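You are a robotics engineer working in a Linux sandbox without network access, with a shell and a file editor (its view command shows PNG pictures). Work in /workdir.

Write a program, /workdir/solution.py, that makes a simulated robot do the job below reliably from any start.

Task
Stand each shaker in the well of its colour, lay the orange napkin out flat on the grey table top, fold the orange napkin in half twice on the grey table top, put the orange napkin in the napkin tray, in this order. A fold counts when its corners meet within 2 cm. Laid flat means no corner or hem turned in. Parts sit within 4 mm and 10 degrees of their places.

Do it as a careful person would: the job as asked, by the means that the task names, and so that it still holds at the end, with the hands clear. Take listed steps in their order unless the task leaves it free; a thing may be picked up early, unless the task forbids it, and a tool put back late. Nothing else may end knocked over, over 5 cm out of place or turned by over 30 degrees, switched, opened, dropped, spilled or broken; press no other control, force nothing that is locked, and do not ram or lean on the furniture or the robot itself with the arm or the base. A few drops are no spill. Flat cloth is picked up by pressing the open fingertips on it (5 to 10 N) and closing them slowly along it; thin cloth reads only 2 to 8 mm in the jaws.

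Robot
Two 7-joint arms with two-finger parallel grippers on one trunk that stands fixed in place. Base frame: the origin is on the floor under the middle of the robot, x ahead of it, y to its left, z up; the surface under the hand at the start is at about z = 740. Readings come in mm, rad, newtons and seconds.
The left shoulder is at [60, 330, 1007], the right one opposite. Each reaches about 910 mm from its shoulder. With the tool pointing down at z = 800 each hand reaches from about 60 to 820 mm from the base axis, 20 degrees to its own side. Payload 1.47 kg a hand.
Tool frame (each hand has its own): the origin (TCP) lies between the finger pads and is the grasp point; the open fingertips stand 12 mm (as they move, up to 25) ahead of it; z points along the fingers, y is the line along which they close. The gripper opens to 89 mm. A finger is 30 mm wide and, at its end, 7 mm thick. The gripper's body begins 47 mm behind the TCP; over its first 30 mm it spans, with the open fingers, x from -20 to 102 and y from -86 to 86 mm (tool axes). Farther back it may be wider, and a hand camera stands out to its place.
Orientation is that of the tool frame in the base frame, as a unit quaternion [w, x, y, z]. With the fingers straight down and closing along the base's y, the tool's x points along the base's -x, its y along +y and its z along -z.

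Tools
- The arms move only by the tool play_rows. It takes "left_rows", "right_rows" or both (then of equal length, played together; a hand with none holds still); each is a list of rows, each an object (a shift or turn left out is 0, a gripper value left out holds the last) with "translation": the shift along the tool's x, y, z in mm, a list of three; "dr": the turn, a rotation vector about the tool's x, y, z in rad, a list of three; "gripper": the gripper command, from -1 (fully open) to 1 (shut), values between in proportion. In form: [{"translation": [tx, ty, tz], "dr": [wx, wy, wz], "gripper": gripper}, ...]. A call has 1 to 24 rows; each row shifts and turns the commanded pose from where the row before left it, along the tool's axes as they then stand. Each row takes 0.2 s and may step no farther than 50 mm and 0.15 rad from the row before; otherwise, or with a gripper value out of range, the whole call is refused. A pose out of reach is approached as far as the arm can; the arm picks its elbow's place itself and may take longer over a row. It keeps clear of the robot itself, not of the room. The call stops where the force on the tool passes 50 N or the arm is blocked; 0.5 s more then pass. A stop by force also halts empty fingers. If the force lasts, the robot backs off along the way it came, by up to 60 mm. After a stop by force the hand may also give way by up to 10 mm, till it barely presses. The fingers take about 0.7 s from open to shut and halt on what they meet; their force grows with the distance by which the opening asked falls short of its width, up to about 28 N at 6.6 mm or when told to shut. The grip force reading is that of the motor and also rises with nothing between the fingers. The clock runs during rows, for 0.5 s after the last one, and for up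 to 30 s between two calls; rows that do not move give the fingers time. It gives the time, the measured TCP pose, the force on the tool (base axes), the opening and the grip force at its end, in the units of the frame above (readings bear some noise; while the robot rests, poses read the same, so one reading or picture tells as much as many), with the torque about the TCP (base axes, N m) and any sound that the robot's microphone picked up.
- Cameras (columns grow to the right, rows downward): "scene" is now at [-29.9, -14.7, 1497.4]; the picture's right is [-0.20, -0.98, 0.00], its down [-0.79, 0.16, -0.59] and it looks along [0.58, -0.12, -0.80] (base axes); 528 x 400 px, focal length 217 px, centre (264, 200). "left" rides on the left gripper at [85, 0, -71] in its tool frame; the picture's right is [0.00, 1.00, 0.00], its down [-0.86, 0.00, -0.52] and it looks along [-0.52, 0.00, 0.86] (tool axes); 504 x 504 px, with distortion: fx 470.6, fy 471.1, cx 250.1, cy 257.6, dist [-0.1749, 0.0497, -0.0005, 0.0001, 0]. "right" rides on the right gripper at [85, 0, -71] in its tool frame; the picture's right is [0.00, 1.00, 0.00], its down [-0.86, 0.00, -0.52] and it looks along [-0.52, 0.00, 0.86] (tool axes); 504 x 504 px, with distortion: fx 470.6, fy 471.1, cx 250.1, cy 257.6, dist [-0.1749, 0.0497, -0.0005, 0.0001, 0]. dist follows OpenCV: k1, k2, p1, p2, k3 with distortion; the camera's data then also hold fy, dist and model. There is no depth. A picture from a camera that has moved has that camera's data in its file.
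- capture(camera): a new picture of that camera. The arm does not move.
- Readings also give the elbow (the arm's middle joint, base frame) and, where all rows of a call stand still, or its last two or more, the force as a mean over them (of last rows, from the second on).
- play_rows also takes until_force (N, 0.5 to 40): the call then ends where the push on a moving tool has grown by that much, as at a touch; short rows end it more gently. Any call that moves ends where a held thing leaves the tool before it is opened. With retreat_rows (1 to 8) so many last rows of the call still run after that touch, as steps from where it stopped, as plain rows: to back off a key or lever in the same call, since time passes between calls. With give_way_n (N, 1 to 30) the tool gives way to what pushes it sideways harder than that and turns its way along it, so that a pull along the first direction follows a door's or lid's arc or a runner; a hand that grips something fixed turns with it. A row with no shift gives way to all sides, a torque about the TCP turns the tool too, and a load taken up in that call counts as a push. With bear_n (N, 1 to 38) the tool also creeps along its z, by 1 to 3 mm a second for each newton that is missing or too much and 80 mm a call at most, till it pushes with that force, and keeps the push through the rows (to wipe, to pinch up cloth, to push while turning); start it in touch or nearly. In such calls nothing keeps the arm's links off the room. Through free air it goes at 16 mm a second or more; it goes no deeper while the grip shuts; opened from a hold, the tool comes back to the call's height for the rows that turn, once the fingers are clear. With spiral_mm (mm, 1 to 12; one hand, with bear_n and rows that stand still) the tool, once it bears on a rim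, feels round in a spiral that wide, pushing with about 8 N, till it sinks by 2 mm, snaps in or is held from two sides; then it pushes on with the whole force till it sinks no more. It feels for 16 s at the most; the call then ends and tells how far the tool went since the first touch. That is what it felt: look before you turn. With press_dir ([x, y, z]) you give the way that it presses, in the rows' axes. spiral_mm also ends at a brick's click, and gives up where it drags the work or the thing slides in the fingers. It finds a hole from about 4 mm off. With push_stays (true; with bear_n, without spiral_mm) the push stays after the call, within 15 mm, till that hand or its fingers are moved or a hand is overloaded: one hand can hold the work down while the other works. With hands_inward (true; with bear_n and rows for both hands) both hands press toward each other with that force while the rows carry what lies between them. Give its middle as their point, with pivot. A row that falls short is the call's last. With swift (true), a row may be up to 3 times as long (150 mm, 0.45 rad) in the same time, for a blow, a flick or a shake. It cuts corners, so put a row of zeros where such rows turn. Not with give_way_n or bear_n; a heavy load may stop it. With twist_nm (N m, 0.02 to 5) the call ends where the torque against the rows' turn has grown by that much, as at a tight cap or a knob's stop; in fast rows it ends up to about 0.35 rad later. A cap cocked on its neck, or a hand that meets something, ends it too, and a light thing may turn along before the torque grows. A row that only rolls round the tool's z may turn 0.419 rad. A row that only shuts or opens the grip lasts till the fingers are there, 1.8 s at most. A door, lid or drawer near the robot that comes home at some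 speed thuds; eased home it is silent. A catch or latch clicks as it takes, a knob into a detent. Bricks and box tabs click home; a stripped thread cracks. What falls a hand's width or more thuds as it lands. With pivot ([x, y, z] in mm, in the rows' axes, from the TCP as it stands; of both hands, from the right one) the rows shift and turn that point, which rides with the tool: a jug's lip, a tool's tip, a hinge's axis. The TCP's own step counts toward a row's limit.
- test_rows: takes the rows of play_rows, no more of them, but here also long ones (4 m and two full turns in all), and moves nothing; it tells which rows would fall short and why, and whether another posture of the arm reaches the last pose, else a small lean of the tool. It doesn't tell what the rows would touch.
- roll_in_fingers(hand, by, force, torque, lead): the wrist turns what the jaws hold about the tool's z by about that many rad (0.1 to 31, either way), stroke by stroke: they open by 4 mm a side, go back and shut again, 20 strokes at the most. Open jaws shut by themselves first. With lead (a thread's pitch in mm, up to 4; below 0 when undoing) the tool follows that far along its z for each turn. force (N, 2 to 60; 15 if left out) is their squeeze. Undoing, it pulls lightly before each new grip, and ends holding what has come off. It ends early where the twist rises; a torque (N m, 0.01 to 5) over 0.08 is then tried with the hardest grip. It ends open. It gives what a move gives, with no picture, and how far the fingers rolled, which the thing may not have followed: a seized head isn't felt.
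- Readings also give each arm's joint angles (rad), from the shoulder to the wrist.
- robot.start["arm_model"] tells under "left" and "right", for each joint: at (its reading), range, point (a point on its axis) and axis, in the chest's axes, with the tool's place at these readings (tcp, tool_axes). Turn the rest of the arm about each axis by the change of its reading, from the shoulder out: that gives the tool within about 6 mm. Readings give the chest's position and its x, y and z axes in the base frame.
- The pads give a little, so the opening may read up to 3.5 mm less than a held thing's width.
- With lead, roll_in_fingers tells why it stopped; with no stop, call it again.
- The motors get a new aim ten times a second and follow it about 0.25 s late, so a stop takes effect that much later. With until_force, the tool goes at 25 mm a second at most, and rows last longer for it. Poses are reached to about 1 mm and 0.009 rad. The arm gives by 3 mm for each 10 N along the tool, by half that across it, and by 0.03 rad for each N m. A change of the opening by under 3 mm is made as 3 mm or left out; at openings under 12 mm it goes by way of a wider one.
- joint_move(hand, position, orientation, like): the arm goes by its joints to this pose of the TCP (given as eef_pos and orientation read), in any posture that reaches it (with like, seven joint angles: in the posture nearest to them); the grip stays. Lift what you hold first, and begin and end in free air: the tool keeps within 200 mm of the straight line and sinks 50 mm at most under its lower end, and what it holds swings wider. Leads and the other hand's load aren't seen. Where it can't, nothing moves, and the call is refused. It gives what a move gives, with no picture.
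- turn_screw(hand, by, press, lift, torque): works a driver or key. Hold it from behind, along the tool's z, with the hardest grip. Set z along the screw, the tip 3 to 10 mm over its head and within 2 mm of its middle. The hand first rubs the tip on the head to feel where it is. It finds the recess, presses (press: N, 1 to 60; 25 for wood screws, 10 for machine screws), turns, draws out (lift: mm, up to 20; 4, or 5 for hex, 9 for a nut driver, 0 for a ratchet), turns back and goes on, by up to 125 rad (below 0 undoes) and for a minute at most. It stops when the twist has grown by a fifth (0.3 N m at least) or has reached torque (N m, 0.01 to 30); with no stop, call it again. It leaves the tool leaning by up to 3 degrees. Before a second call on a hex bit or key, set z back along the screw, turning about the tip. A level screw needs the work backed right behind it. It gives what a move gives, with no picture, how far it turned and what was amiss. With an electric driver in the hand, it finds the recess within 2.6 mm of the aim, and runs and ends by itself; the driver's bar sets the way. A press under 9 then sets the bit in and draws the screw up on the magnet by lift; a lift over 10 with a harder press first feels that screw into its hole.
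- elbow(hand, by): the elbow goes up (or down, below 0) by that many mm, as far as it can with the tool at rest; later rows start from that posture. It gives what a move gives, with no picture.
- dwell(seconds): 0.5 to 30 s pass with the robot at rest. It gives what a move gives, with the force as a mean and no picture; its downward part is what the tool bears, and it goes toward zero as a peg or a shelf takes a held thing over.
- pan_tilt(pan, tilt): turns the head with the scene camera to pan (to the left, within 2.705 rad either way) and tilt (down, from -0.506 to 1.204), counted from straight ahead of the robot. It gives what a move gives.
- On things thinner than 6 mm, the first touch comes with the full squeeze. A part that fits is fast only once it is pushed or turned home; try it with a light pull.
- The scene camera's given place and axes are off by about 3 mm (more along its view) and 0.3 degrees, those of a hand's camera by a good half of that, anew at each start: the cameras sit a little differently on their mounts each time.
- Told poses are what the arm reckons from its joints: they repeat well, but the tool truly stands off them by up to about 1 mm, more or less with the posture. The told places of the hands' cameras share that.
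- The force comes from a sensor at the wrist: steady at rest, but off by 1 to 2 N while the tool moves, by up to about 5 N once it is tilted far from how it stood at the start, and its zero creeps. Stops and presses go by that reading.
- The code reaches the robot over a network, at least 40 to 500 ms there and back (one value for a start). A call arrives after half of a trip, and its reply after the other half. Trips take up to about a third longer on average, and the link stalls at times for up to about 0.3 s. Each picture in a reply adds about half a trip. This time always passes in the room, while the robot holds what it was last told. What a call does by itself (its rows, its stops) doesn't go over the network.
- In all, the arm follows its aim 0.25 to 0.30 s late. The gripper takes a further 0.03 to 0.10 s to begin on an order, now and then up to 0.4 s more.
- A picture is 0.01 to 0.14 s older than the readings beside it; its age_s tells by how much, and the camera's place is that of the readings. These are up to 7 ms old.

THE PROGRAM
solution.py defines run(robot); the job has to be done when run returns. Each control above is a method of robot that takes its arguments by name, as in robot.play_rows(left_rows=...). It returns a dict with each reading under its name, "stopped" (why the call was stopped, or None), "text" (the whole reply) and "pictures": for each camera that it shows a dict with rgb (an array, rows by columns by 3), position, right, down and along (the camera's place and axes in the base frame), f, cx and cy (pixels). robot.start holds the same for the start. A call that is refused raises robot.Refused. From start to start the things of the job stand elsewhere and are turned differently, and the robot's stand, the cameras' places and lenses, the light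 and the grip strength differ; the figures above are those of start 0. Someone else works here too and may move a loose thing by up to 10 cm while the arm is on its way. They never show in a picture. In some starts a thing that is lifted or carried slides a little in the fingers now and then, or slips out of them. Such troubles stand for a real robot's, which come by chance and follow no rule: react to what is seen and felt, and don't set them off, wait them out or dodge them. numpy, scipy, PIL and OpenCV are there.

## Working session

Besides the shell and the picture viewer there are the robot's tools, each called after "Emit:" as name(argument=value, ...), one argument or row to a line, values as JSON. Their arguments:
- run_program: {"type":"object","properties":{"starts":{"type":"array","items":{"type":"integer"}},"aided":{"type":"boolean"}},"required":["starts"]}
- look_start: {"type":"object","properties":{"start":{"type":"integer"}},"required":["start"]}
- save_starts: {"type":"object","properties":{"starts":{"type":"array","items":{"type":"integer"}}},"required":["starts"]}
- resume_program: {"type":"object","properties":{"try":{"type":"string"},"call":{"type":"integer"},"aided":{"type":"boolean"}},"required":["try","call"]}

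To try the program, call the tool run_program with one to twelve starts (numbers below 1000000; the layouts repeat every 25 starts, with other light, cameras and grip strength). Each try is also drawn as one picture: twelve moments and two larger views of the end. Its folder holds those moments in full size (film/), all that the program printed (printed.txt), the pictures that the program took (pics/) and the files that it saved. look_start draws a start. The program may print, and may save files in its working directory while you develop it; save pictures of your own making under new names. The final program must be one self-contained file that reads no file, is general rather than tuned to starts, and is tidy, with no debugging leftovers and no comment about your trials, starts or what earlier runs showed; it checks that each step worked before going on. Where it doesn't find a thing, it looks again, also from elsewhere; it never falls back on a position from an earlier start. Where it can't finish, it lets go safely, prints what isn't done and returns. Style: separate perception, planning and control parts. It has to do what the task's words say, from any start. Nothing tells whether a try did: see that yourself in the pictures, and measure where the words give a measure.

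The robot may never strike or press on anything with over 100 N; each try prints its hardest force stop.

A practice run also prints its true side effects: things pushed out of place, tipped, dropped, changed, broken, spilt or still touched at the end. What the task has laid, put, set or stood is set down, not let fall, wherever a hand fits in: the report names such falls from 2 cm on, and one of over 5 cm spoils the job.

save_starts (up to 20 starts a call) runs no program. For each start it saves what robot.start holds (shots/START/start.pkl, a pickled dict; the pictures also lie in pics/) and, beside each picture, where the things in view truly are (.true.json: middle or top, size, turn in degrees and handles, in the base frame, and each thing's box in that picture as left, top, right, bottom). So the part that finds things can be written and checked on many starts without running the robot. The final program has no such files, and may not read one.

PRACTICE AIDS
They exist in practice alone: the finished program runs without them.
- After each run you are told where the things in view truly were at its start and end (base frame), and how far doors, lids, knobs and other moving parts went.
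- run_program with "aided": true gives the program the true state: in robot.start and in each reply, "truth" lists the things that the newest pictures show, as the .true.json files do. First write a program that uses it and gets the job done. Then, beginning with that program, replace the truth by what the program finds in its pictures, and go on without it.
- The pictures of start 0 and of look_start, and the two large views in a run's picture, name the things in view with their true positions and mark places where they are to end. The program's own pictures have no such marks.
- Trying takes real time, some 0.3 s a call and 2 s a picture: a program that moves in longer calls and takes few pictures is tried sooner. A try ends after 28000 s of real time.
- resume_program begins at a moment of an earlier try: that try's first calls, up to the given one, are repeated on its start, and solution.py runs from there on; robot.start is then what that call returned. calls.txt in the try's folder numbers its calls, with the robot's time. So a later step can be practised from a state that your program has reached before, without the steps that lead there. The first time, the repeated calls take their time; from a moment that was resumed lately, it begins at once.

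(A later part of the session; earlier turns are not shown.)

```bash
cd /workdir && ls && ls src exp runs && wc -l src/* && cat build.sh && cat src/a_head.py
```

```text
__pycache__
build.sh
camlib.py
exp
m0.png
m1.png
m2.png
mont.py
offl.py
pics
r.png
runs
shots
show.py
solution.py
src
src_bak1
start0
t1.py
t2.py
exp:
cl.py
dbg.py
e1.py
e10.py
e11.py
e2.py
e3.py
e4.py
e5.py
e6.py
e7.py
e8.py
e9.py

runs:
003_start23
004_start9
005_start0
006_start0
007_start1
007_start12
007_start18
007_start2
007_start23
007_start3
007_start5
007_start9
008_start0
008_start2
008_start4
008_start9
009_start0
009_start4
009_start9
010_start0
010_start2
010_start4
011_start2
012_start2
013_start2
014_start2
015_start2
016_start2
017_start2
018_start2
019_start2
020_start2
021_start2
022_start2
023_start2

src:
a_head.py
b_percep.py
c_napkin.py
d_plan.py
e_clothplan.py
f_control.py
g_shakers.py
lib0.py
  212 src/a_head.py
  297 src/b_percep.py
  137 src/c_napkin.py
  142 src/d_plan.py
   71 src/e_clothplan.py
  137 src/f_control.py
  123 src/g_shakers.py
  112 src/lib0.py
 1231 total
#!/bin/bash
cd /workdir; cat src/[a-y]_*.py "$@" > solution.py; python3 -m py_compile solution.py; date
"""Stand the shakers in their wells, spread the napkin, fold it twice and lay it in the tray.

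Lengths are in mm, angles in rad, forces in N; places are in the base frame unless named otherwise.
The file has five parts: geometry, perception, planning, control and the job's steps.
"""
import math
from dataclasses import dataclass, field
from functools import lru_cache
from itertools import zip_longest

import cv2
import numpy as np
from scipy import ndimage
from scipy.optimize import linear_sum_assignment
from scipy.spatial.transform import Rotation

HANDS = ("left", "right")
TABLE_Z = 740.0

COLOURS = ("red", "yellow", "green", "black", "blue")   # the wells' order along the stand
SHAKER_RADIUS, SHAKER_HEIGHT = 18.0, 64.0
CAP_HOLE_CIRCLE = 8.0                                   # radius on which six of a cap's seven holes lie
STAND_SIZE = (288.0, 60.0)
STAND_TOP = TABLE_Z + 22.0
WELL_PITCH, WELL_RADIUS, RING_RADIUS = 56.0, 19.0, 25.3
WELL_FLOOR = TABLE_Z + 8.0
TRAY_SIZE = (196.0, 196.0)
TRAY_RIM, TRAY_FLOOR = TABLE_Z + 24.0, TABLE_Z + 5.0
TRAY_WALL = 7.0
NAPKIN_SIDE = 273.0

FULL_GAP = 89.0
CAMERA_IN_TOOL = np.array([85.0, 0.0, -71.0])
CAMERA_PITCH = 0.546                                    # at this tilt of the tool its camera looks straight down
UP = np.array([0.0, 0.0, 1.0])


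class Trouble(Exception):
    """A step did not work out as planned."""


# ======================================================================================================
# Geometry
# ======================================================================================================

def norm(v):
    return float(np.linalg.norm(v))


def unit(v):
    v = np.asarray(v, float)
    return v / (np.linalg.norm(v) + 1e-12)


def heading(angle):
    return np.array([math.cos(angle), math.sin(angle)])


def azimuth(v):
    return math.atan2(v[1], v[0])


def left_of(v):
    return np.array([-v[1], v[0]])


def wrap(angle, period=2 * math.pi):
    return (angle + period / 2) % period - period / 2


def at_height(xy, z):
    """Points of the plan, given a height."""
    xy = np.asarray(xy, float)[..., :2]
    return np.concatenate([xy, np.full(xy.shape[:-1] + (1,), float(z))], axis=-1)


def turn_matrix(vector):
    return Rotation.from_rotvec(vector).as_matrix()


def turn_vector(matrix):
    return Rotation.from_matrix(matrix).as_rotvec()


def tool_frame(yaw, tilt=0.0):
    """Tool axes with the fingers down and the camera's side toward yaw; tilt swings the tips toward yaw."""
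    out = at_height(heading(yaw), 0.0)
    z = out * math.sin(tilt) - UP * math.cos(tilt)
    x = out * math.cos(tilt) + UP * math.sin(tilt)
    return np.column_stack([x, np.cross(z, x), z])


def leaned(frame, toward, angle):
    """The frame with the tool's back end leaned toward a direction of the plan."""
    return turn_matrix(angle * at_height(left_of(unit(toward)), 0.0)) @ frame


def closing_yaw(direction, near):
    """Of the two yaws at which the fingers close along this direction, the one nearest to a given yaw."""
    return near + wrap(azimuth(direction) + math.pi / 2 - near, math.pi)


def fingertip_pose(xy, height, frame):
    """The tool pose that has the shut fingers' tips at this height over the table."""
    return at_height(xy, TABLE_Z + height) - tip_length(0.0) * frame[:, 2], frame


def camera_pose(place, yaw=0.0, tilt=CAMERA_PITCH):
    """The tool pose that brings the hand's camera to this place."""
    frame = tool_frame(yaw, tilt)
    return np.asarray(place, float) - frame @ CAMERA_IN_TOOL, frame


def tip_length(gap):
    """How far the fingertips stand ahead of the TCP; the fingers swing on links."""
    return math.sqrt(61.6 ** 2 - (gap / 2 - 6.0) ** 2) - 36.1


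def gripper_boxes(gap):
    """The gripper as boxes (low corner, high corner) in the tool frame; the fingers' boxes come first."""
    tip, inner = tip_length(gap), gap / 2
    elbow_y, elbow_z = np.interp(gap, [0, 44, 89], [54, 73, 87]), np.interp(gap, [0, 44, 89], [-35, -46, -64])
    half = [((-16, inner, tip - 9), (16, inner + 7.5, tip)),
            ((-16, inner, tip - 40), (16, inner + 14.5, tip - 8)),
            ((-16, inner + 1, -50), (16, inner + 17, tip - 40)),
            ((-16, max(inner - 10, 0), -50), (16, inner + 1, tip - 50))]
    for share in (0.33, 0.66, 1.0):
        y = inner + 17 + share * (elbow_y - inner - 17)
        z = tip - 44 + (share - 0.33) * (elbow_z - tip + 44)
        half.append(((-9, y - 16, z - 22), (9, y, z)))
    boxes = []
    for low, high in half:
        boxes += [(low, high), ((low[0], -high[1], low[2]), (high[0], -low[1], high[2]))]
    boxes += [((-26, -53, -100), (26, 53, -47)), ((-38, -50, -250), (38, 50, -100)),
              ((-58, -16, -121), (-30, 16, -79)), ((72, -14, -101), (109, 14, -64))]
    return [(np.array(low, float), np.array(high, float)) for low, high in boxes]


@dataclass
class Slab:
    """An upright box on the table: the stand or the tray."""
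    centre: np.ndarray
    yaw: float
    size: tuple
    top: float

    def point(self, along, across=0.0):
        axis = heading(self.yaw)
        return self.centre + along * axis + across * left_of(axis)

    def distance(self, xy):
        """Signed distance in the plan from the outline."""
        axis = heading(self.yaw)
        offset = np.asarray(xy)[..., :2] - self.centre
        over = np.abs(np.stack([offset @ axis, offset @ left_of(axis)], -1)) - np.array(self.size) / 2
        return np.linalg.norm(np.maximum(over, 0), axis=-1) + np.minimum(over.max(-1), 0)


@dataclass
class Quad:
    """A four-sided outline in the plan; its corners run anticlockwise, side k from corner k to corner k + 1."""
    corners: np.ndarray

    @property
    def centre(self):
        return self.corners.mean(0)

    @property
    def sides(self):
        return np.roll(self.corners, -1, 0) - self.corners

    @property
    def lengths(self):
        return np.linalg.norm(self.sides, axis=1)

    def facing(self, direction):
        """The same outline, numbered so that side 0 is the one that faces this direction."""
        first = np.argmax([-left_of(unit(side)) @ direction for side in self.sides])
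        return Quad(np.roll(self.corners, -first, 0))

    def diagonal(self, k):
        """The direction in which corner k points."""
        return unit(self.corners[k] - self.corners[k - 2])


def well_of(stand, colour):
    return stand.point((COLOURS.index(colour) - 2) * WELL_PITCH)


class Grid:
    """A raster over the plan; rows run along x and columns along y."""

    def __init__(self, low, high, step):
        self.low, self.step = np.array(low, float), float(step)
        axes = [np.arange(a, b + step / 2, step) for a, b in zip(low, high)]
        self.xy = np.stack(np.meshgrid(*axes, indexing="ij"), -1)
        self.shape = self.xy.shape[:2]

    @classmethod
    def around(cls, centre, half, step):
        return cls(np.asarray(centre)[:2] - half, np.asarray(centre)[:2] + half, step)

    def place(self, cells):
        return self.low + np.asarray(cells, float) * self.step

    def read(self, layer, xy, order=1):
        """The layer's values at points of the plan; zero outside the raster."""
        cells = (np.asarray(xy, float)[..., :2] - self.low) / self.step
        values = ndimage.map_coordinates(layer.astype(np.float32), cells.reshape(-1, 2).T, order=order)
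        return values.reshape(cells.shape[:-1])
```

```bash
cd /workdir && cat src/b_percep.py
```

```text
# ======================================================================================================
# Perception
# ======================================================================================================

SURVEY_GRID = Grid((130, -700), (1120, 560), 2.0)
HUE_BANDS = {"red": (-20, 10), "yellow": (40, 62), "green": (80, 150), "blue": (198, 240)}
PAINT = {"red": (0.62, 0.20, 0.17), "yellow": (0.76, 0.62, 0.20), "green": (0.27, 0.45, 0.23),
         "black": (0.20, 0.20, 0.20), "blue": (0.21, 0.36, 0.58), "wood": (0.62, 0.43, 0.25)}


class Picture:
    """A camera's picture with its geometry; a hand's own fingers are masked."""

    def __init__(self, data, tool=None, gap=FULL_GAP):
        self.rgb = np.asarray(data["rgb"], np.float32) / 255.0
        self.place = np.array(data["position"], float)
        self.axes = np.array([data["right"], data["down"], data["along"]], float)
        self.focal = np.array([data["f"], data.get("fy", data["f"])], float)
        self.centre = np.array([data["cx"], data["cy"]], float)
        self.lens = np.array(data.get("dist", np.zeros(5)), float)
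        self.clear = np.ones(self.rgb.shape[:2], np.uint8)
        if tool is not None:
            self._mask_fingers(*tool, gap)

    def _mask_fingers(self, position, frame, gap):
        for low, high in gripper_boxes(gap)[:6]:
            corners = np.array(np.meshgrid(*zip(low - 1.0, high + 1.0))).reshape(3, -1).T
            pixels = self.project(position + corners @ frame.T)
            cv2.fillConvexPoly(self.clear, cv2.convexHull(pixels.astype(np.int32)), 0)

    def project(self, points):
        local = (np.asarray(points, float) - self.place) @ self.axes.T
        x, y = np.moveaxis(np.clip(local[..., :2] / np.maximum(local[..., 2:], 1.0), -3, 3), -1, 0)
        k1, k2, p1, p2, k3 = self.lens
        r2 = x * x + y * y
        gain = 1 + r2 * (k1 + r2 * (k2 + r2 * k3))
        bent = np.stack([x * gain + 2 * p1 * x * y + p2 * (r2 + 2 * x * x),
                         y * gain + p1 * (r2 + 2 * y * y) + 2 * p2 * x * y], -1)
        return bent * self.focal + self.centre

    def sample(self, points):
        """The colours at an array of points (rows by columns by 3), and where they are in view."""
        pixels = self.project(points).astype(np.float32)
        colours = cv2.remap(self.rgb, pixels, None, cv2.INTER_LINEAR, borderMode=cv2.BORDER_REPLICATE)
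        return colours, cv2.remap(self.clear, pixels, None, cv2.INTER_NEAREST) > 0

    def top_view(self, grid, z):
        return self.sample(at_height(grid.xy, z))

    def slide(self, point, z):
        """The point at height z on the same line of sight."""
        ray = np.asarray(point) - self.place
        return self.place + ray * ((z - self.place[2]) / ray[..., 2:])

    def table_tint(self):
        """The colour that the grey table shows in this picture, with brightness 1."""
        colours, seen = self.top_view(Grid((340, -380), (900, 340), 8.0), TABLE_Z)
        colours = colours[seen]
        _, saturation, value = hsv(colours)
        tint = np.median(colours[(saturation < 0.33) & (value > 0.2) & (value < 0.97)], axis=0)
        return tint / tint.mean()


def hsv(colours):
    """Hue (degrees, -60 to 300), saturation and value."""
    colours = np.asarray(colours, np.float32)
    converted = cv2.cvtColor(colours.reshape(-1, 1, 3), cv2.COLOR_RGB2HSV).reshape(colours.shape)
    return (converted[..., 0] + 60) % 360 - 60, converted[..., 1], converted[..., 2]


def paint_mask(colours, name):
    hue, saturation, value = hsv(colours)
    low, high = HUE_BANDS[name]
    return (hue > low) & (hue < high) & (saturation > 0.3) & (value > 0.08)


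def wood_mask(colours):
    hue, saturation, _ = hsv(colours)
    return (hue > 24) & (hue < 42) & (saturation > 0.25)


def mosaic(pictures, grid, z):
    """A top view from several pictures; each cell comes from the camera most nearly above it."""
    colours = np.zeros(grid.shape + (3,), np.float32)
    best = np.full(grid.shape, np.inf)
    for picture in pictures:
        view, seen = picture.top_view(grid, z)
        slant = np.linalg.norm(grid.xy - picture.place[:2], axis=-1) / (picture.place[2] - z)
        better = seen & (slant < best)
        colours[better], best[better] = view[better], slant[better]
    return colours, np.isfinite(best)


def peak_offset(score, row, column):
    """The offset of a peak from its cell, by a parabola along each axis."""
    if not (0 < row < score.shape[0] - 1 and 0 < column < score.shape[1] - 1):
        return np.zeros(2)
    before = np.array([score[row - 1, column], score[row, column - 1]])
    after = np.array([score[row + 1, column], score[row, column + 1]])
    return 0.5 * (after - before) / np.maximum(2 * score[row, column] - before - after, 1e-6)


# ---- shakers -----------------------------------------------------------------------------------------

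def cap_holes(turn):
    return np.array([np.zeros(2)] + [CAP_HOLE_CIRCLE * heading(turn + k * math.pi / 3) for k in range(6)])


def find_caps(picture, grid, z, threshold=0.6):
    """Upright caps at about height z, known by their seven holes: a list of (score, centre, turn)."""
    colours, seen = picture.top_view(grid, z)
    blur = max(0.9, 1.1 * (picture.place[2] - z) / picture.focal[0])
    grey = np.log(colours.mean(-1) + 0.05)
    grey -= cv2.GaussianBlur(grey, (0, 0), 3.0 / grid.step)
    half = int(round(9.8 / grid.step))
    patch = Grid.around((0, 0), half * grid.step, grid.step).xy
    turns = np.arange(8) * math.pi / 24
    scores = []
    for turn in turns:
        spots = np.exp(-((patch[:, :, None] - cap_holes(turn)) ** 2).sum(-1) / (2 * blur ** 2)).sum(-1)
        scores.append(np.pad(cv2.matchTemplate(grey, -spots.astype(np.float32), cv2.TM_CCOEFF_NORMED), half))
    score = np.max(scores, axis=0) * (ndimage.distance_transform_edt(seen) * grid.step > CAP_HOLE_CIRCLE + 1)
    peaks = (score > threshold) & (score == ndimage.maximum_filter(score, int(24 / grid.step)))
    return sorted(((float(score[r, c]), grid.place((r, c) + peak_offset(score, r, c)),
                    turns[np.argmax([s[r, c] for s in scores])]) for r, c in np.argwhere(peaks)),
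                  key=lambda cap: -cap[0])


def measure_cap(picture, near, within):
    """A cap's centre in space from a close picture; its range follows from the size of the hole pattern."""
    caps = find_caps(picture, Grid.around(near, within + 12, 0.5), near[2], 0.45)
    if not caps:
        return None
    _, centre, turn = caps[0]
    holes = []
    for hole in centre + cap_holes(turn):
        for _ in range(3):
            patch = Grid.around(hole, 2.6, 0.2)
            grey = picture.top_view(patch, near[2])[0].mean(-1)
            weight = np.maximum(0.75 * np.percentile(grey, 70) + 0.25 * grey.min() - grey, 0) + 1e-9
            hole = (patch.xy * weight[..., None]).sum((0, 1)) / weight.sum()
        holes.append(hole)
    centre = np.mean(holes, axis=0)
    size = np.linalg.norm(holes[1:] - centre, axis=1).mean() / CAP_HOLE_CIRCLE
    return picture.place + (at_height(centre, near[2]) - picture.place) / size


def body_colours(picture, cap, others):
    """The mean colour of the side that an upright shaker turns to the camera, and the weight of that view."""
    toward = picture.place - cap
    slant = norm(toward[:2]) / norm(toward)
    rim = np.array([cap[:2] + SHAKER_RADIUS * heading(azimuth(toward) + a) for a in np.linspace(-0.5, 0.5, 5)])
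    points = np.array([at_height(rim, cap[2] - depth) for depth in np.linspace(21, 41, 6)])
    colours, seen = picture.sample(points)
    for other in others:
        for z in np.linspace(cap[2] - 41, other[2], 6):
            crossing = picture.slide(points, z)[..., :2]
            seen &= (np.linalg.norm(crossing - other[:2], axis=-1) > SHAKER_RADIUS + 3) | (points[..., 2] > z)
    if seen.mean() < 0.3 or slant < 0.25:
        return np.ones(3), 0.0
    return np.median(colours[seen], axis=0), seen.mean() * slant ** 2


def colour_costs(colour):
    """How badly a shaker's colour fits each name of COLOURS."""
    hue, saturation, _ = (float(part[0]) for part in hsv([colour]))
    costs = []
    for name in COLOURS:
        if name == "black":
            costs.append(saturation - 0.2)
        else:
            off = math.radians(hue - float(hsv([PAINT[name]])[0][0]))
            costs.append(0.2 - saturation * (2 * math.exp(-(wrap(off) / 0.6) ** 2) - 1))
    return np.array(costs)


def name_shakers(pictures, caps, names):
    """Give each cap one of these colour names; caps whose colour fits none of them stay out."""
    if not caps or not names:
        return {}
    costs = []
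    for index, cap in enumerate(caps):
        views = [body_colours(picture, cap, caps[:index] + caps[index + 1:]) for picture in pictures]
        total = sum(weight for _, weight in views)
        costs.append(sum(colour_costs(colour) * weight for colour, weight in views) / (total + 1e-3))
    costs = np.array(costs)[:, [COLOURS.index(name) for name in names]]
    return {names[k]: caps[i] for i, k in zip(*linear_sum_assignment(costs)) if costs[i, k] < 0.15}


# ---- stand and tray ----------------------------------------------------------------------------------

def find_stand(pictures):
    """The stand, known by its row of coloured rings, or None."""
    grid = SURVEY_GRID
    colours, seen = mosaic(pictures, grid, STAND_TOP)
    radius = np.linalg.norm(Grid.around((0, 0), 26, grid.step).xy, axis=-1)
    ring = ((radius > WELL_RADIUS) & (radius < RING_RADIUS)).astype(np.float32)
    fits = {name: cv2.filter2D((paint_mask(colours, name) & seen).astype(np.float32), -1, ring / ring.sum())
            for name in HUE_BANDS}
    yaws = np.radians(np.arange(0, 360, 1.5))
    axes = np.stack([np.cos(yaws), np.sin(yaws)], -1)
    best_score, best = 1.3, None
    for anchor in ("yellow", "green", "blue"):
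        fit = fits[anchor]
        for cell in np.argwhere((fit > 0.25) & (fit == ndimage.maximum_filter(fit, 9)))[:40]:
            centres = grid.place(cell) - axes * (COLOURS.index(anchor) - 2) * WELL_PITCH
            each = np.array([grid.read(fits[name], centres + axes * (COLOURS.index(name) - 2) * WELL_PITCH)
                             for name in fits])
            score = np.sort(each, axis=0)[:-1].sum(0) + 0.5 * each.max(0)
            k = int(score.argmax())
            if score[k] > best_score:
                best_score, best = score[k], Slab(centres[k], float(yaws[k]), STAND_SIZE, STAND_TOP)
    return best


def measure_ring(picture, near, colour):
    """The centre of a well's ring from its outer edge, or None if too little of that is in view."""
    angles = np.linspace(0, 2 * math.pi, 90, endpoint=False)
    rays = np.stack([np.cos(angles), np.sin(angles)], -1)
    contrast = unit(np.subtract(PAINT["wood"], PAINT[colour]) - 0.5 * np.mean(np.subtract(PAINT["wood"], PAINT[colour])))
    centre = np.array(near[:2], float)
    for spread in (4.5, 2.5, 1.5):
        radii = RING_RADIUS + np.arange(-spread - 1, spread + 1.01, 0.25)
        colours, seen = picture.sample(at_height(centre + rays[:, None] * radii[:, None], STAND_TOP))
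        slope = ndimage.gaussian_filter1d(colours @ contrast, 2.0, axis=1, order=1)[:, 4:-4]
        edge, strength = radii[4:-4][slope.argmax(1)], slope.max(1)
        usable = seen.all(1) & (strength > 0.3 * np.percentile(strength, 80))
        terms = np.column_stack([rays, np.ones(len(rays))])
        fit = np.zeros(3)
        for scale in (spread, spread / 2, spread / 4, 0.4):
            weight = usable / (1 + ((edge - RING_RADIUS - terms @ fit) / scale) ** 2)
            fit = np.linalg.lstsq(np.vstack([terms * weight[:, None], [0, 0, 3.0]]),
                                  np.append((edge - RING_RADIUS) * weight, 0), rcond=None)[0]
        centre += fit[:2]
    agreeing = usable & (np.abs(edge - RING_RADIUS - terms @ fit) < 0.6)
    return centre if agreeing.mean() > 0.4 and abs(fit[2]) < 1.2 else None


def find_tray(pictures, table):
    """The tray, known as a wooden square with a rim that stands on the grey table, or None."""
    grid = SURVEY_GRID
    colours, seen = mosaic(pictures, grid, TRAY_RIM)
    wood = ndimage.binary_opening(wood_mask(colours) & seen & (table.margin(grid.xy) > 0), iterations=2)
    inner = cv2.distanceTransform(ndimage.binary_fill_holes(wood).astype(np.uint8), cv2.DIST_L2, 5) * grid.step
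    labels, count = ndimage.label(inner > 0.3 * TRAY_SIZE[0])
    for label in range(1, count + 1):
        core = grid.xy[labels == label]
        centre, size, degrees = cv2.minAreaRect(core.astype(np.float32))
        if max(abs(side - 0.4 * TRAY_SIZE[0]) for side in size) < 22:
            return Slab(np.array(centre), wrap(math.radians(degrees), math.pi / 2), TRAY_SIZE, TRAY_RIM)
    return None


# ---- table -------------------------------------------------------------------------------------------

@dataclass
class Table:
    """The grey top between its front and back edges; each is (inward normal, offset)."""
    front: tuple
    back: tuple

    def margin(self, xy):
        return np.min([np.asarray(xy)[..., :2] @ n - d for n, d in (self.front, self.back)], axis=0)


def find_table(pictures):
    """The table's edges: from the middle outward, the first long straight lines at which the grey top ends."""
    grid = SURVEY_GRID
    colours, seen = mosaic(pictures, grid, TABLE_Z)
    colours = cv2.GaussianBlur(colours, (0, 0), 0.8)
    _, saturation, value = hsv(colours)
    grey = seen & (saturation < 0.16) & (value > 0.5 * np.median(value[seen]))
    middle = np.array([600.0, -50.0])
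    logs = np.log(colours + 0.02)

    def edge(sign, reach):
        inside, outside = (np.roll(logs, shift, 0) for shift in (2 * sign, -2 * sign))
        change = outside - inside
        sharp = np.abs(change).max(-1) + 3 * np.ptp(change, axis=-1) > 0.2
        backed = np.roll(grey, 5 * sign, 0) & np.roll(grey, 12 * sign, 0) & np.roll(seen, -3 * sign, 0)
        points = grid.xy[sharp & backed] - middle
        bins = np.arange(reach[0], reach[1], 2.0)
        lines = []
        for skew in np.radians(np.arange(-12, 12.1, 0.5)):
            normal = sign * heading(skew)
            votes = ndimage.uniform_filter1d(np.histogram(points @ normal, bins)[0].astype(float), 3)
            lines += [(votes[k], normal, bins[k] + 1) for k in np.flatnonzero(votes > 30)]
        if not lines:
            raise Trouble("an edge of the table is not in view")
        most = max(votes for votes, _, _ in lines)
        nearest = min(offset for votes, _, offset in lines if votes > 0.6 * most)
        _, normal, offset = max((line for line in lines if line[2] < nearest + 10), key=lambda line: line[0])
        return -normal, float(-normal @ middle - offset)

    return Table(edge(-1, (200, 460)), edge(1, (220, 510)))
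```

```bash
cd /workdir && cat src/c_napkin.py src/d_plan.py src/e_clothplan.py
```

```text
# ---- napkin ------------------------------------------------------------------------------------------

@dataclass
class Corner:
    """A sharp tip of the napkin's outline, so many mm along that outline."""
    tip: np.ndarray
    outward: np.ndarray
    quality: float
    along: int


def orange_mask(colours):
    hue, saturation, value = hsv(colours)
    return (hue > 6) & (hue < 25) & (saturation > 0.42) & (value > 0.06)


def fit_line(points):
    """A point and the direction of the straight line through these points, strays being left out."""
    weight = np.ones(len(points))
    for scale in (8.0, 4.0, 2.0, 2.0):
        middle = np.average(points, axis=0, weights=weight)
        way = np.linalg.svd((points - middle) * np.sqrt(weight)[:, None], full_matrices=False)[2][0]
        weight = 1 / (1 + ((points - middle) @ left_of(way) / scale) ** 2)
    return middle, way


def crossing_of(first, second):
    (a, u), (b, v) = first, second
    return a + u * np.linalg.lstsq(np.column_stack([u, -v]), b - a, rcond=None)[0][0]


class Napkin:
    """The napkin as one picture shows it from above."""

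    def __init__(self, picture, grid, z=TABLE_Z + 1.5):
        self.grid = grid
        self.colours, seen = picture.top_view(grid, z)
        mask = ndimage.binary_closing(orange_mask(self.colours) & seen, iterations=1)
        labels, count = ndimage.label(ndimage.binary_opening(mask, iterations=int(5 / grid.step)))
        sizes = np.bincount(labels.ravel())[1:] * grid.step ** 2
        if count == 0 or sizes.max() < 600:
            raise Trouble("the napkin is not in view")
        body = labels == 1 + sizes.argmax()
        self.mask = ndimage.binary_fill_holes(ndimage.binary_dilation(body, iterations=int(12 / grid.step), mask=mask))
        self.area = self.mask.sum() * grid.step ** 2
        self.centre = grid.xy[self.mask].mean(0)
        self.in_view = ndimage.minimum_filter(seen, int(12 / grid.step), mode="constant")
        self.cut_off = bool((self.mask & ~self.in_view).any())
        self.outline = self._outline()
        self.corners = self._corners()
        self.quad = self._quad()

    def _outline(self):
        """The outline, anticlockwise, with a point every mm."""
        contours, _ = cv2.findContours(self.mask.astype(np.uint8), cv2.RETR_EXTERNAL, cv2.CHAIN_APPROX_NONE)
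        points = self.grid.place(max(contours, key=len)[:, 0, ::-1])
        points = ndimage.gaussian_filter1d(points, 1.0, axis=0, mode="wrap")
        if cv2.contourArea(points.astype(np.float32), oriented=True) < 0:
            points = points[::-1]
        lengths = np.concatenate([[0], np.cumsum(np.linalg.norm(np.diff(points, axis=0), axis=1))])
        return np.column_stack([np.interp(np.arange(0, lengths[-1]), lengths, points[:, k]) for k in range(2)])

    def _corners(self):
        """Tips where two straight stretches of the outline meet; a fold is rounded and gets a low quality."""
        points = self.outline
        before, after = np.roll(points, 12, 0) - points, np.roll(points, -12, 0) - points
        opening = (np.arctan2(before[:, 1], before[:, 0]) - np.arctan2(after[:, 1], after[:, 0])) % (2 * math.pi)
        sharpest = (opening == ndimage.minimum_filter1d(opening, 21, mode="wrap")) & (opening < math.radians(132))
        corners = []
        for index in np.flatnonzero(sharpest):
            legs = [points[(index + sign * np.arange(4, 19)) % len(points)] for sign in (-1, 1)]
            lines = [(middle, way * np.sign(way @ (middle - points[index]))) for middle, way in map(fit_line, legs)]
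            angle = math.acos(np.clip(lines[0][1] @ lines[1][1], -1, 1))
            tip = crossing_of(*lines)
            if math.radians(40) < angle < math.radians(135) and self.grid.read(self.in_view, tip, order=0):
                bluntness = max(norm(tip - points[index]) * math.tan(angle / 2) - 1.5, 0)
                bend = max(np.abs((leg - middle) @ left_of(way)).max() for leg, (middle, way) in zip(legs, lines))
                quality = math.exp(-((angle - math.pi / 2) / 0.45) ** 2 - (bluntness / 1.8) ** 2 - max(bend - 0.4, 0) ** 2)
                corners.append(Corner(tip, -unit(lines[0][1] + lines[1][1]), quality, int(index)))
        return corners

    def _quad(self):
        """The four straight lines that follow the outline best, away from its corners."""
        box = cv2.boxPoints(cv2.minAreaRect(self.outline.astype(np.float32))).astype(float)
        box = Quad(box[np.argsort([azimuth(corner - box.mean(0)) for corner in box])])
        offsets = self.outline - box.corners[:, None]
        depths = np.array([offset @ left_of(unit(side)) for offset, side in zip(offsets, box.sides)])
        lines = []
        for k, side in enumerate(box.sides):
            share = offsets[k] @ side / (side @ side)
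            points = self.outline[(depths.argmin(0) == k) & (np.abs(share - 0.5) < 0.42)]
            lines.append(fit_line(points) if len(points) > 20 else (box.corners[k], unit(side)))
        return Quad(np.array([crossing_of(lines[k - 1], lines[k]) for k in range(4)]))

    def corner_gaps(self):
        """How far the cloth stays short of each corner of its quad."""
        return np.linalg.norm(self.outline - self.quad.corners[:, None], axis=-1).min(1)

    def raggedness(self):
        """How far the outline strays from its quad at the most, inward or outward."""
        depths = [(self.outline - corner) @ left_of(unit(side)) for corner, side in zip(self.quad.corners, self.quad.sides)]
        return float(np.abs(np.min(depths, axis=0)).max())


def find_napkin(pictures):
    """The middle of the largest orange patch on the table, or None."""
    colours, seen = mosaic(pictures, SURVEY_GRID, TABLE_Z + 10)
    labels, count = ndimage.label(ndimage.binary_opening(orange_mask(colours) & seen, iterations=6))
    if count == 0:
        return None
    return SURVEY_GRID.xy[labels == 1 + np.bincount(labels.ravel())[1:].argmax()].mean(0)


def without_camera_error(quads, yaws):
    """A quad from two views at different yaws: the error of the camera's mount turns with the yaw and drops out."""
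    first, second = quads[0], quads[1].facing(-left_of(quads[0].sides[0]))
    seen = [quad.centre @ [1, 1j] for quad in (first, second)]
    turns = np.exp(1j * np.array(yaws))
    centre = (seen[0] * turns[1] - seen[1] * turns[0]) / (turns[1] - turns[0])
    return Quad((first.corners - first.centre + second.corners - second.centre) / 2 + [centre.real, centre.imag])


def bare_table(pictures, table, slabs):
    """For each cell of the survey grid, how far it lies inside the table top that is bare but for the napkin."""
    grid = SURVEY_GRID
    colours, seen = mosaic(pictures, grid, TABLE_Z)
    colours = cv2.GaussianBlur(colours, (0, 0), 1.0)
    _, saturation, value = hsv(colours)
    grey = (saturation < 0.2) & (value > 0.35 * np.median(value[seen]))
    cloth = ndimage.binary_fill_holes(ndimage.binary_opening(orange_mask(colours), iterations=3))
    taken = ~(seen & (grey | ndimage.binary_dilation(cloth, iterations=8)))
    taken = ndimage.binary_opening(taken, iterations=1) | (table.margin(grid.xy) < 0)
    for slab in slabs:
        taken |= slab.distance(grid.xy) < 2.0
    return ndimage.distance_transform_edt(~taken) * grid.step


# ======================================================================================================
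# Planning
# ======================================================================================================

SHOULDERS = {"left": np.array([60.0, 330.0, 1007.0]), "right": np.array([60.0, -330.0, 1007.0])}
ARM_LENGTH, WRIST_OFFSET, WRIST_TO_TCP = 648.8, 76.0, 247.0
GRASP_DEPTH = 7.0                       # the TCP lies this far under a shaker's cap
PICK_GAP, RELEASE_GAP = 60.0, 44.0
LOOK_RISE = 70.0                        # a shaker is looked at from this far above the grasp
LOOK_BACK = 52.0                        # a well is looked at from this far before it
CARRY_LEVELS = (TRAY_RIM + 9.0, WELL_FLOOR + SHAKER_HEIGHT + 11.0)   # heights of a carried shaker's foot
TILTS = np.radians([20, 30, 38, 45, 52])


@dataclass
class World:
    """What is known of the things on the table."""
    table: Table = None
    stand: Slab = None
    tray: Slab = None
    heap: Slab = None                                   # the napkin's bounds while it lies crumpled
    standing: dict = field(default_factory=dict)        # colour -> centre of the cap
    lying: dict = field(default_factory=dict)           # colour -> Slab that points from foot to cap

    def is_home(self, colour):
        cap = self.standing.get(colour)
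        return cap is not None and norm(cap[:2] - well_of(self.stand, colour)) < 9.0

    def clearance(self, points, skip=()):
        """The least distance from these points to the wall and to anything that stands on the table."""
        xy, z = points[..., :2], points[..., 2]
        slabs = {"stand": self.stand, "tray": self.tray, "heap": self.heap, **self.lying}
        columns = [(slab.distance(xy), slab.top) for name, slab in slabs.items() if slab and name not in skip]
        columns += [(np.linalg.norm(xy - cap[:2], axis=-1) - SHAKER_RADIUS, cap[2])
                    for name, cap in self.standing.items() if name not in skip]
        gaps = [np.hypot(np.maximum(side, 0), np.maximum(z - top, 0)) + np.minimum(np.maximum(side, z - top), 0)
                for side, top in columns]
        return float(np.min(gaps + [xy @ self.table.back[0] - self.table.back[1]]))


@lru_cache(maxsize=None)
def gripper_points(gap):
    """Points on the gripper's surface in the tool frame."""
    clouds = []
    for low, high in gripper_boxes(gap):
        step = 6.0 if high[2] > -48 and high[1] - low[1] < 40 else 14.0
        cloud = np.stack(np.meshgrid(*[np.linspace(a, b, int((b - a) / step) + 2) for a, b in zip(low, high)]), -1)
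        cloud = cloud.reshape(-1, 3)
        clouds.append(cloud[(np.isclose(cloud, low) | np.isclose(cloud, high)).any(1) & (cloud[:, 2] > -170)])
    return np.vstack(clouds)


def gripper_clearance(world, position, frame, gap, skip=()):
    return world.clearance(position + gripper_points(gap) @ frame.T, skip)


def reach_margin(hand, position, frame):
    """How much farther the arm could stretch at this pose."""
    to_shoulder = SHOULDERS[hand] - (position - WRIST_TO_TCP * frame[:, 2])
    along = to_shoulder @ frame[:, 2]
    return ARM_LENGTH - math.hypot(along, norm(to_shoulder - along * frame[:, 2]) - WRIST_OFFSET)


def outward_yaw(hand, xy):
    return azimuth(np.asarray(xy)[:2] - SHOULDERS[hand][:2])


def pose_cost(world, hand, position, frame, gap, skip, rise):
    """How awkward a pose is that is approached from above; infinite if it is out of reach or too tight."""
    margin = min(reach_margin(hand, position + lift * UP, frame) for lift in (0.0, rise))
    if margin < 8.0:
        return math.inf
    room = gripper_clearance(world, position, frame, gap, skip)
    if room < 1.0:
        return math.inf
    swing = wrap(azimuth(frame[:, 0]) - outward_yaw(hand, position))
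    return 0.5 * swing ** 2 + 3.0 * max(0.0, 1 - room / 10.0) ** 2 + 3.0 * max(0.0, 1 - margin / 40.0) ** 2


def best_yaw(world, hand, cap, tilt, gap, skip):
    """The cheapest way to have the fingers round a shaker with its cap here: (cost, yaw)."""
    outward = outward_yaw(hand, cap)
    return min((pose_cost(world, hand, cap - GRASP_DEPTH * UP, tool_frame(yaw, tilt), gap, skip, LOOK_RISE), yaw)
               for yaw in outward + np.radians(np.arange(-70, 71, 10)))


@dataclass
class Transfer:
    """How one hand takes a standing shaker and sets it down."""
    cost: float
    hand: str
    tilt: float
    pick_yaw: float
    place_yaw: float


def plan_transfer(world, colour, target_cap):
    """The best transfer of a standing shaker to where its cap shall be, or None."""
    best = None
    for hand in HANDS:
        for tilt in TILTS:
            pick_cost, pick_yaw = best_yaw(world, hand, world.standing[colour], tilt, PICK_GAP, (colour,))
            place_cost, place_yaw = best_yaw(world, hand, target_cap, tilt, RELEASE_GAP, (colour,))
            crossing = max(0.0, -np.sign(SHOULDERS[hand][1]) * (world.standing[colour][1] + target_cap[1]) / 2)
            cost = pick_cost + place_cost + 1.5 * tilt ** 2 + crossing / 100.0
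            if cost < (best.cost if best else math.inf):
                best = Transfer(cost, hand, float(tilt), pick_yaw, place_yaw)
    return best


def seated_cap(stand, colour):
    return at_height(well_of(stand, colour), WELL_FLOOR + SHAKER_HEIGHT)


def well_in_reach(stand, colour, margin=20.0):
    cap = seated_cap(stand, colour)
    return any(reach_margin(hand, cap - GRASP_DEPTH * UP, tool_frame(outward_yaw(hand, cap), TILTS[-1])) > margin
               for hand in HANDS)


def plan_carry(world, colour, start, end, yaws, tilt):
    """The lowest free way for a held shaker's foot to a point before the end: a list of (foot, yaw)."""
    before = end[:2] - LOOK_BACK * heading(yaws[1])
    side = left_of(unit(before - start[:2]))
    rim = np.array([SHAKER_RADIUS * heading(a) for a in np.linspace(0, 2 * math.pi, 12, endpoint=False)])
    ways = [[(at_height(xy, level), yaw) for xy, yaw in
             ((start, yaws[0]), ((start[:2] + before) / 2 + bend * side, sum(yaws) / 2), (before, yaws[1]), (end, yaws[1]))]
            for level in CARRY_LEVELS for bend in (0, 40, -40, 80, -80)]

    def is_free(way):
        for (foot_a, yaw_a), (foot_b, yaw_b) in zip(way, way[1:]):
            for share in np.linspace(0, 1, int(norm(foot_b - foot_a) / 10) + 2):
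                foot, frame = foot_a + share * (foot_b - foot_a), tool_frame(yaw_a + share * (yaw_b - yaw_a), tilt)
                tcp = foot + (SHAKER_HEIGHT - GRASP_DEPTH) * UP
                if (world.clearance(foot + at_height(rim, 0.0), (colour,)) < 8.0
                        or gripper_clearance(world, tcp, frame, 2 * SHAKER_RADIUS, (colour,)) < 8.0):
                    return False
        return True

    return next((way for way in ways if is_free(way)), ways[5])[:-1]


# ---- napkin ------------------------------------------------------------------------------------------

CORNER_PINCHES = ((8.0, 38.0), (14.0, 44.0))    # the outer finger's distance from the tip, and the opening
HEM_INSET = 32.0                                # a pinched corner's distance from the edges
FOLD_INSET = 17.0                               # a pinch on the first fold's line lies this far from the edge
FOLD_LEAD = (5.0, 9.0)                          # the upper half gains twice this as a fold is laid down
CREASE_GAP = 40.0
AHEAD = np.array([1.0, 0.0])


@dataclass
class Pinch:
    """Open fingertips are pressed down about start and close toward end."""
    start: np.ndarray
    end: np.ndarray
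    yaw: float
    gap: float

    @property
    def frame(self):
        return tool_frame(self.yaw)


def pinch_cost(world, hand, pinch):
    position, frame = fingertip_pose(pinch.start, 0.0, pinch.frame)
    return pose_cost(world, hand, position, frame, pinch.gap, ("heap",), 60.0)


def corner_pinch(hand, corner, size=0, near=None):
    """A pinch along a corner's diagonal."""
    inset, gap = CORNER_PINCHES[size]
    point = corner.tip - (inset + gap / 2) * corner.outward
    near = 0.5 * outward_yaw(hand, point) if near is None else near
    return Pinch(point, point, closing_yaw(corner.outward, near), gap)


@dataclass
class Spread:
    """Which corner each hand takes, and to which side of the held edge the hands will lay the cloth."""
    corners: dict
    yaws: dict
    lead: float             # +1: the held edge ends as the far edge; -1: as the near edge


def plan_spread(world, napkin):
    """The best two neighbouring corners to hang the napkin from, or None."""
    corners = [corner for corner in napkin.corners if corner.quality > 0.45]
    best_cost, best = 8.0, None
    for first, second in zip(corners, corners[1:] + corners[:1]) if len(corners) > 1 else ():
        hem = (second.along - first.along) % len(napkin.outline)
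        span = norm(second.tip - first.tip)
        if not 125.0 < span < NAPKIN_SIDE + 10 or hem > 1.25 * NAPKIN_SIDE:
            continue
        doubt = 4.0 * (2 - first.quality - second.quality) + 4.0 * max(0.0, hem / NAPKIN_SIDE - 1.05)
        for lead, taken in ((-1.0, {"left": first, "right": second}), (1.0, {"left": second, "right": first})):
            turn = wrap(math.pi / 2 - azimuth(taken["left"].tip - taken["right"].tip))
            pinches = {hand: corner_pinch(hand, taken[hand], near=outer_yaw(hand) - turn - lead_turn(hand, taken[hand], turn, lead))
                       for hand in HANDS}
            cost = doubt + 0.8 * turn ** 2 + 0.3 * lead + sum(0.5 * pinch_cost(world, hand, pinches[hand]) for hand in HANDS)
            if abs(turn) < 1.95 and cost < best_cost:
                best_cost, best = cost, Spread(taken, {hand: pinches[hand].yaw for hand in HANDS}, lead)
    return best


def laid_outward(hand, lead):
    """The direction in which a hand's corner points once the napkin lies square to the base."""
    return unit([lead, 1.0 if hand == "left" else -1.0])


def outer_yaw(hand):
    return math.pi / 2 if hand == "left" else -math.pi / 2
```

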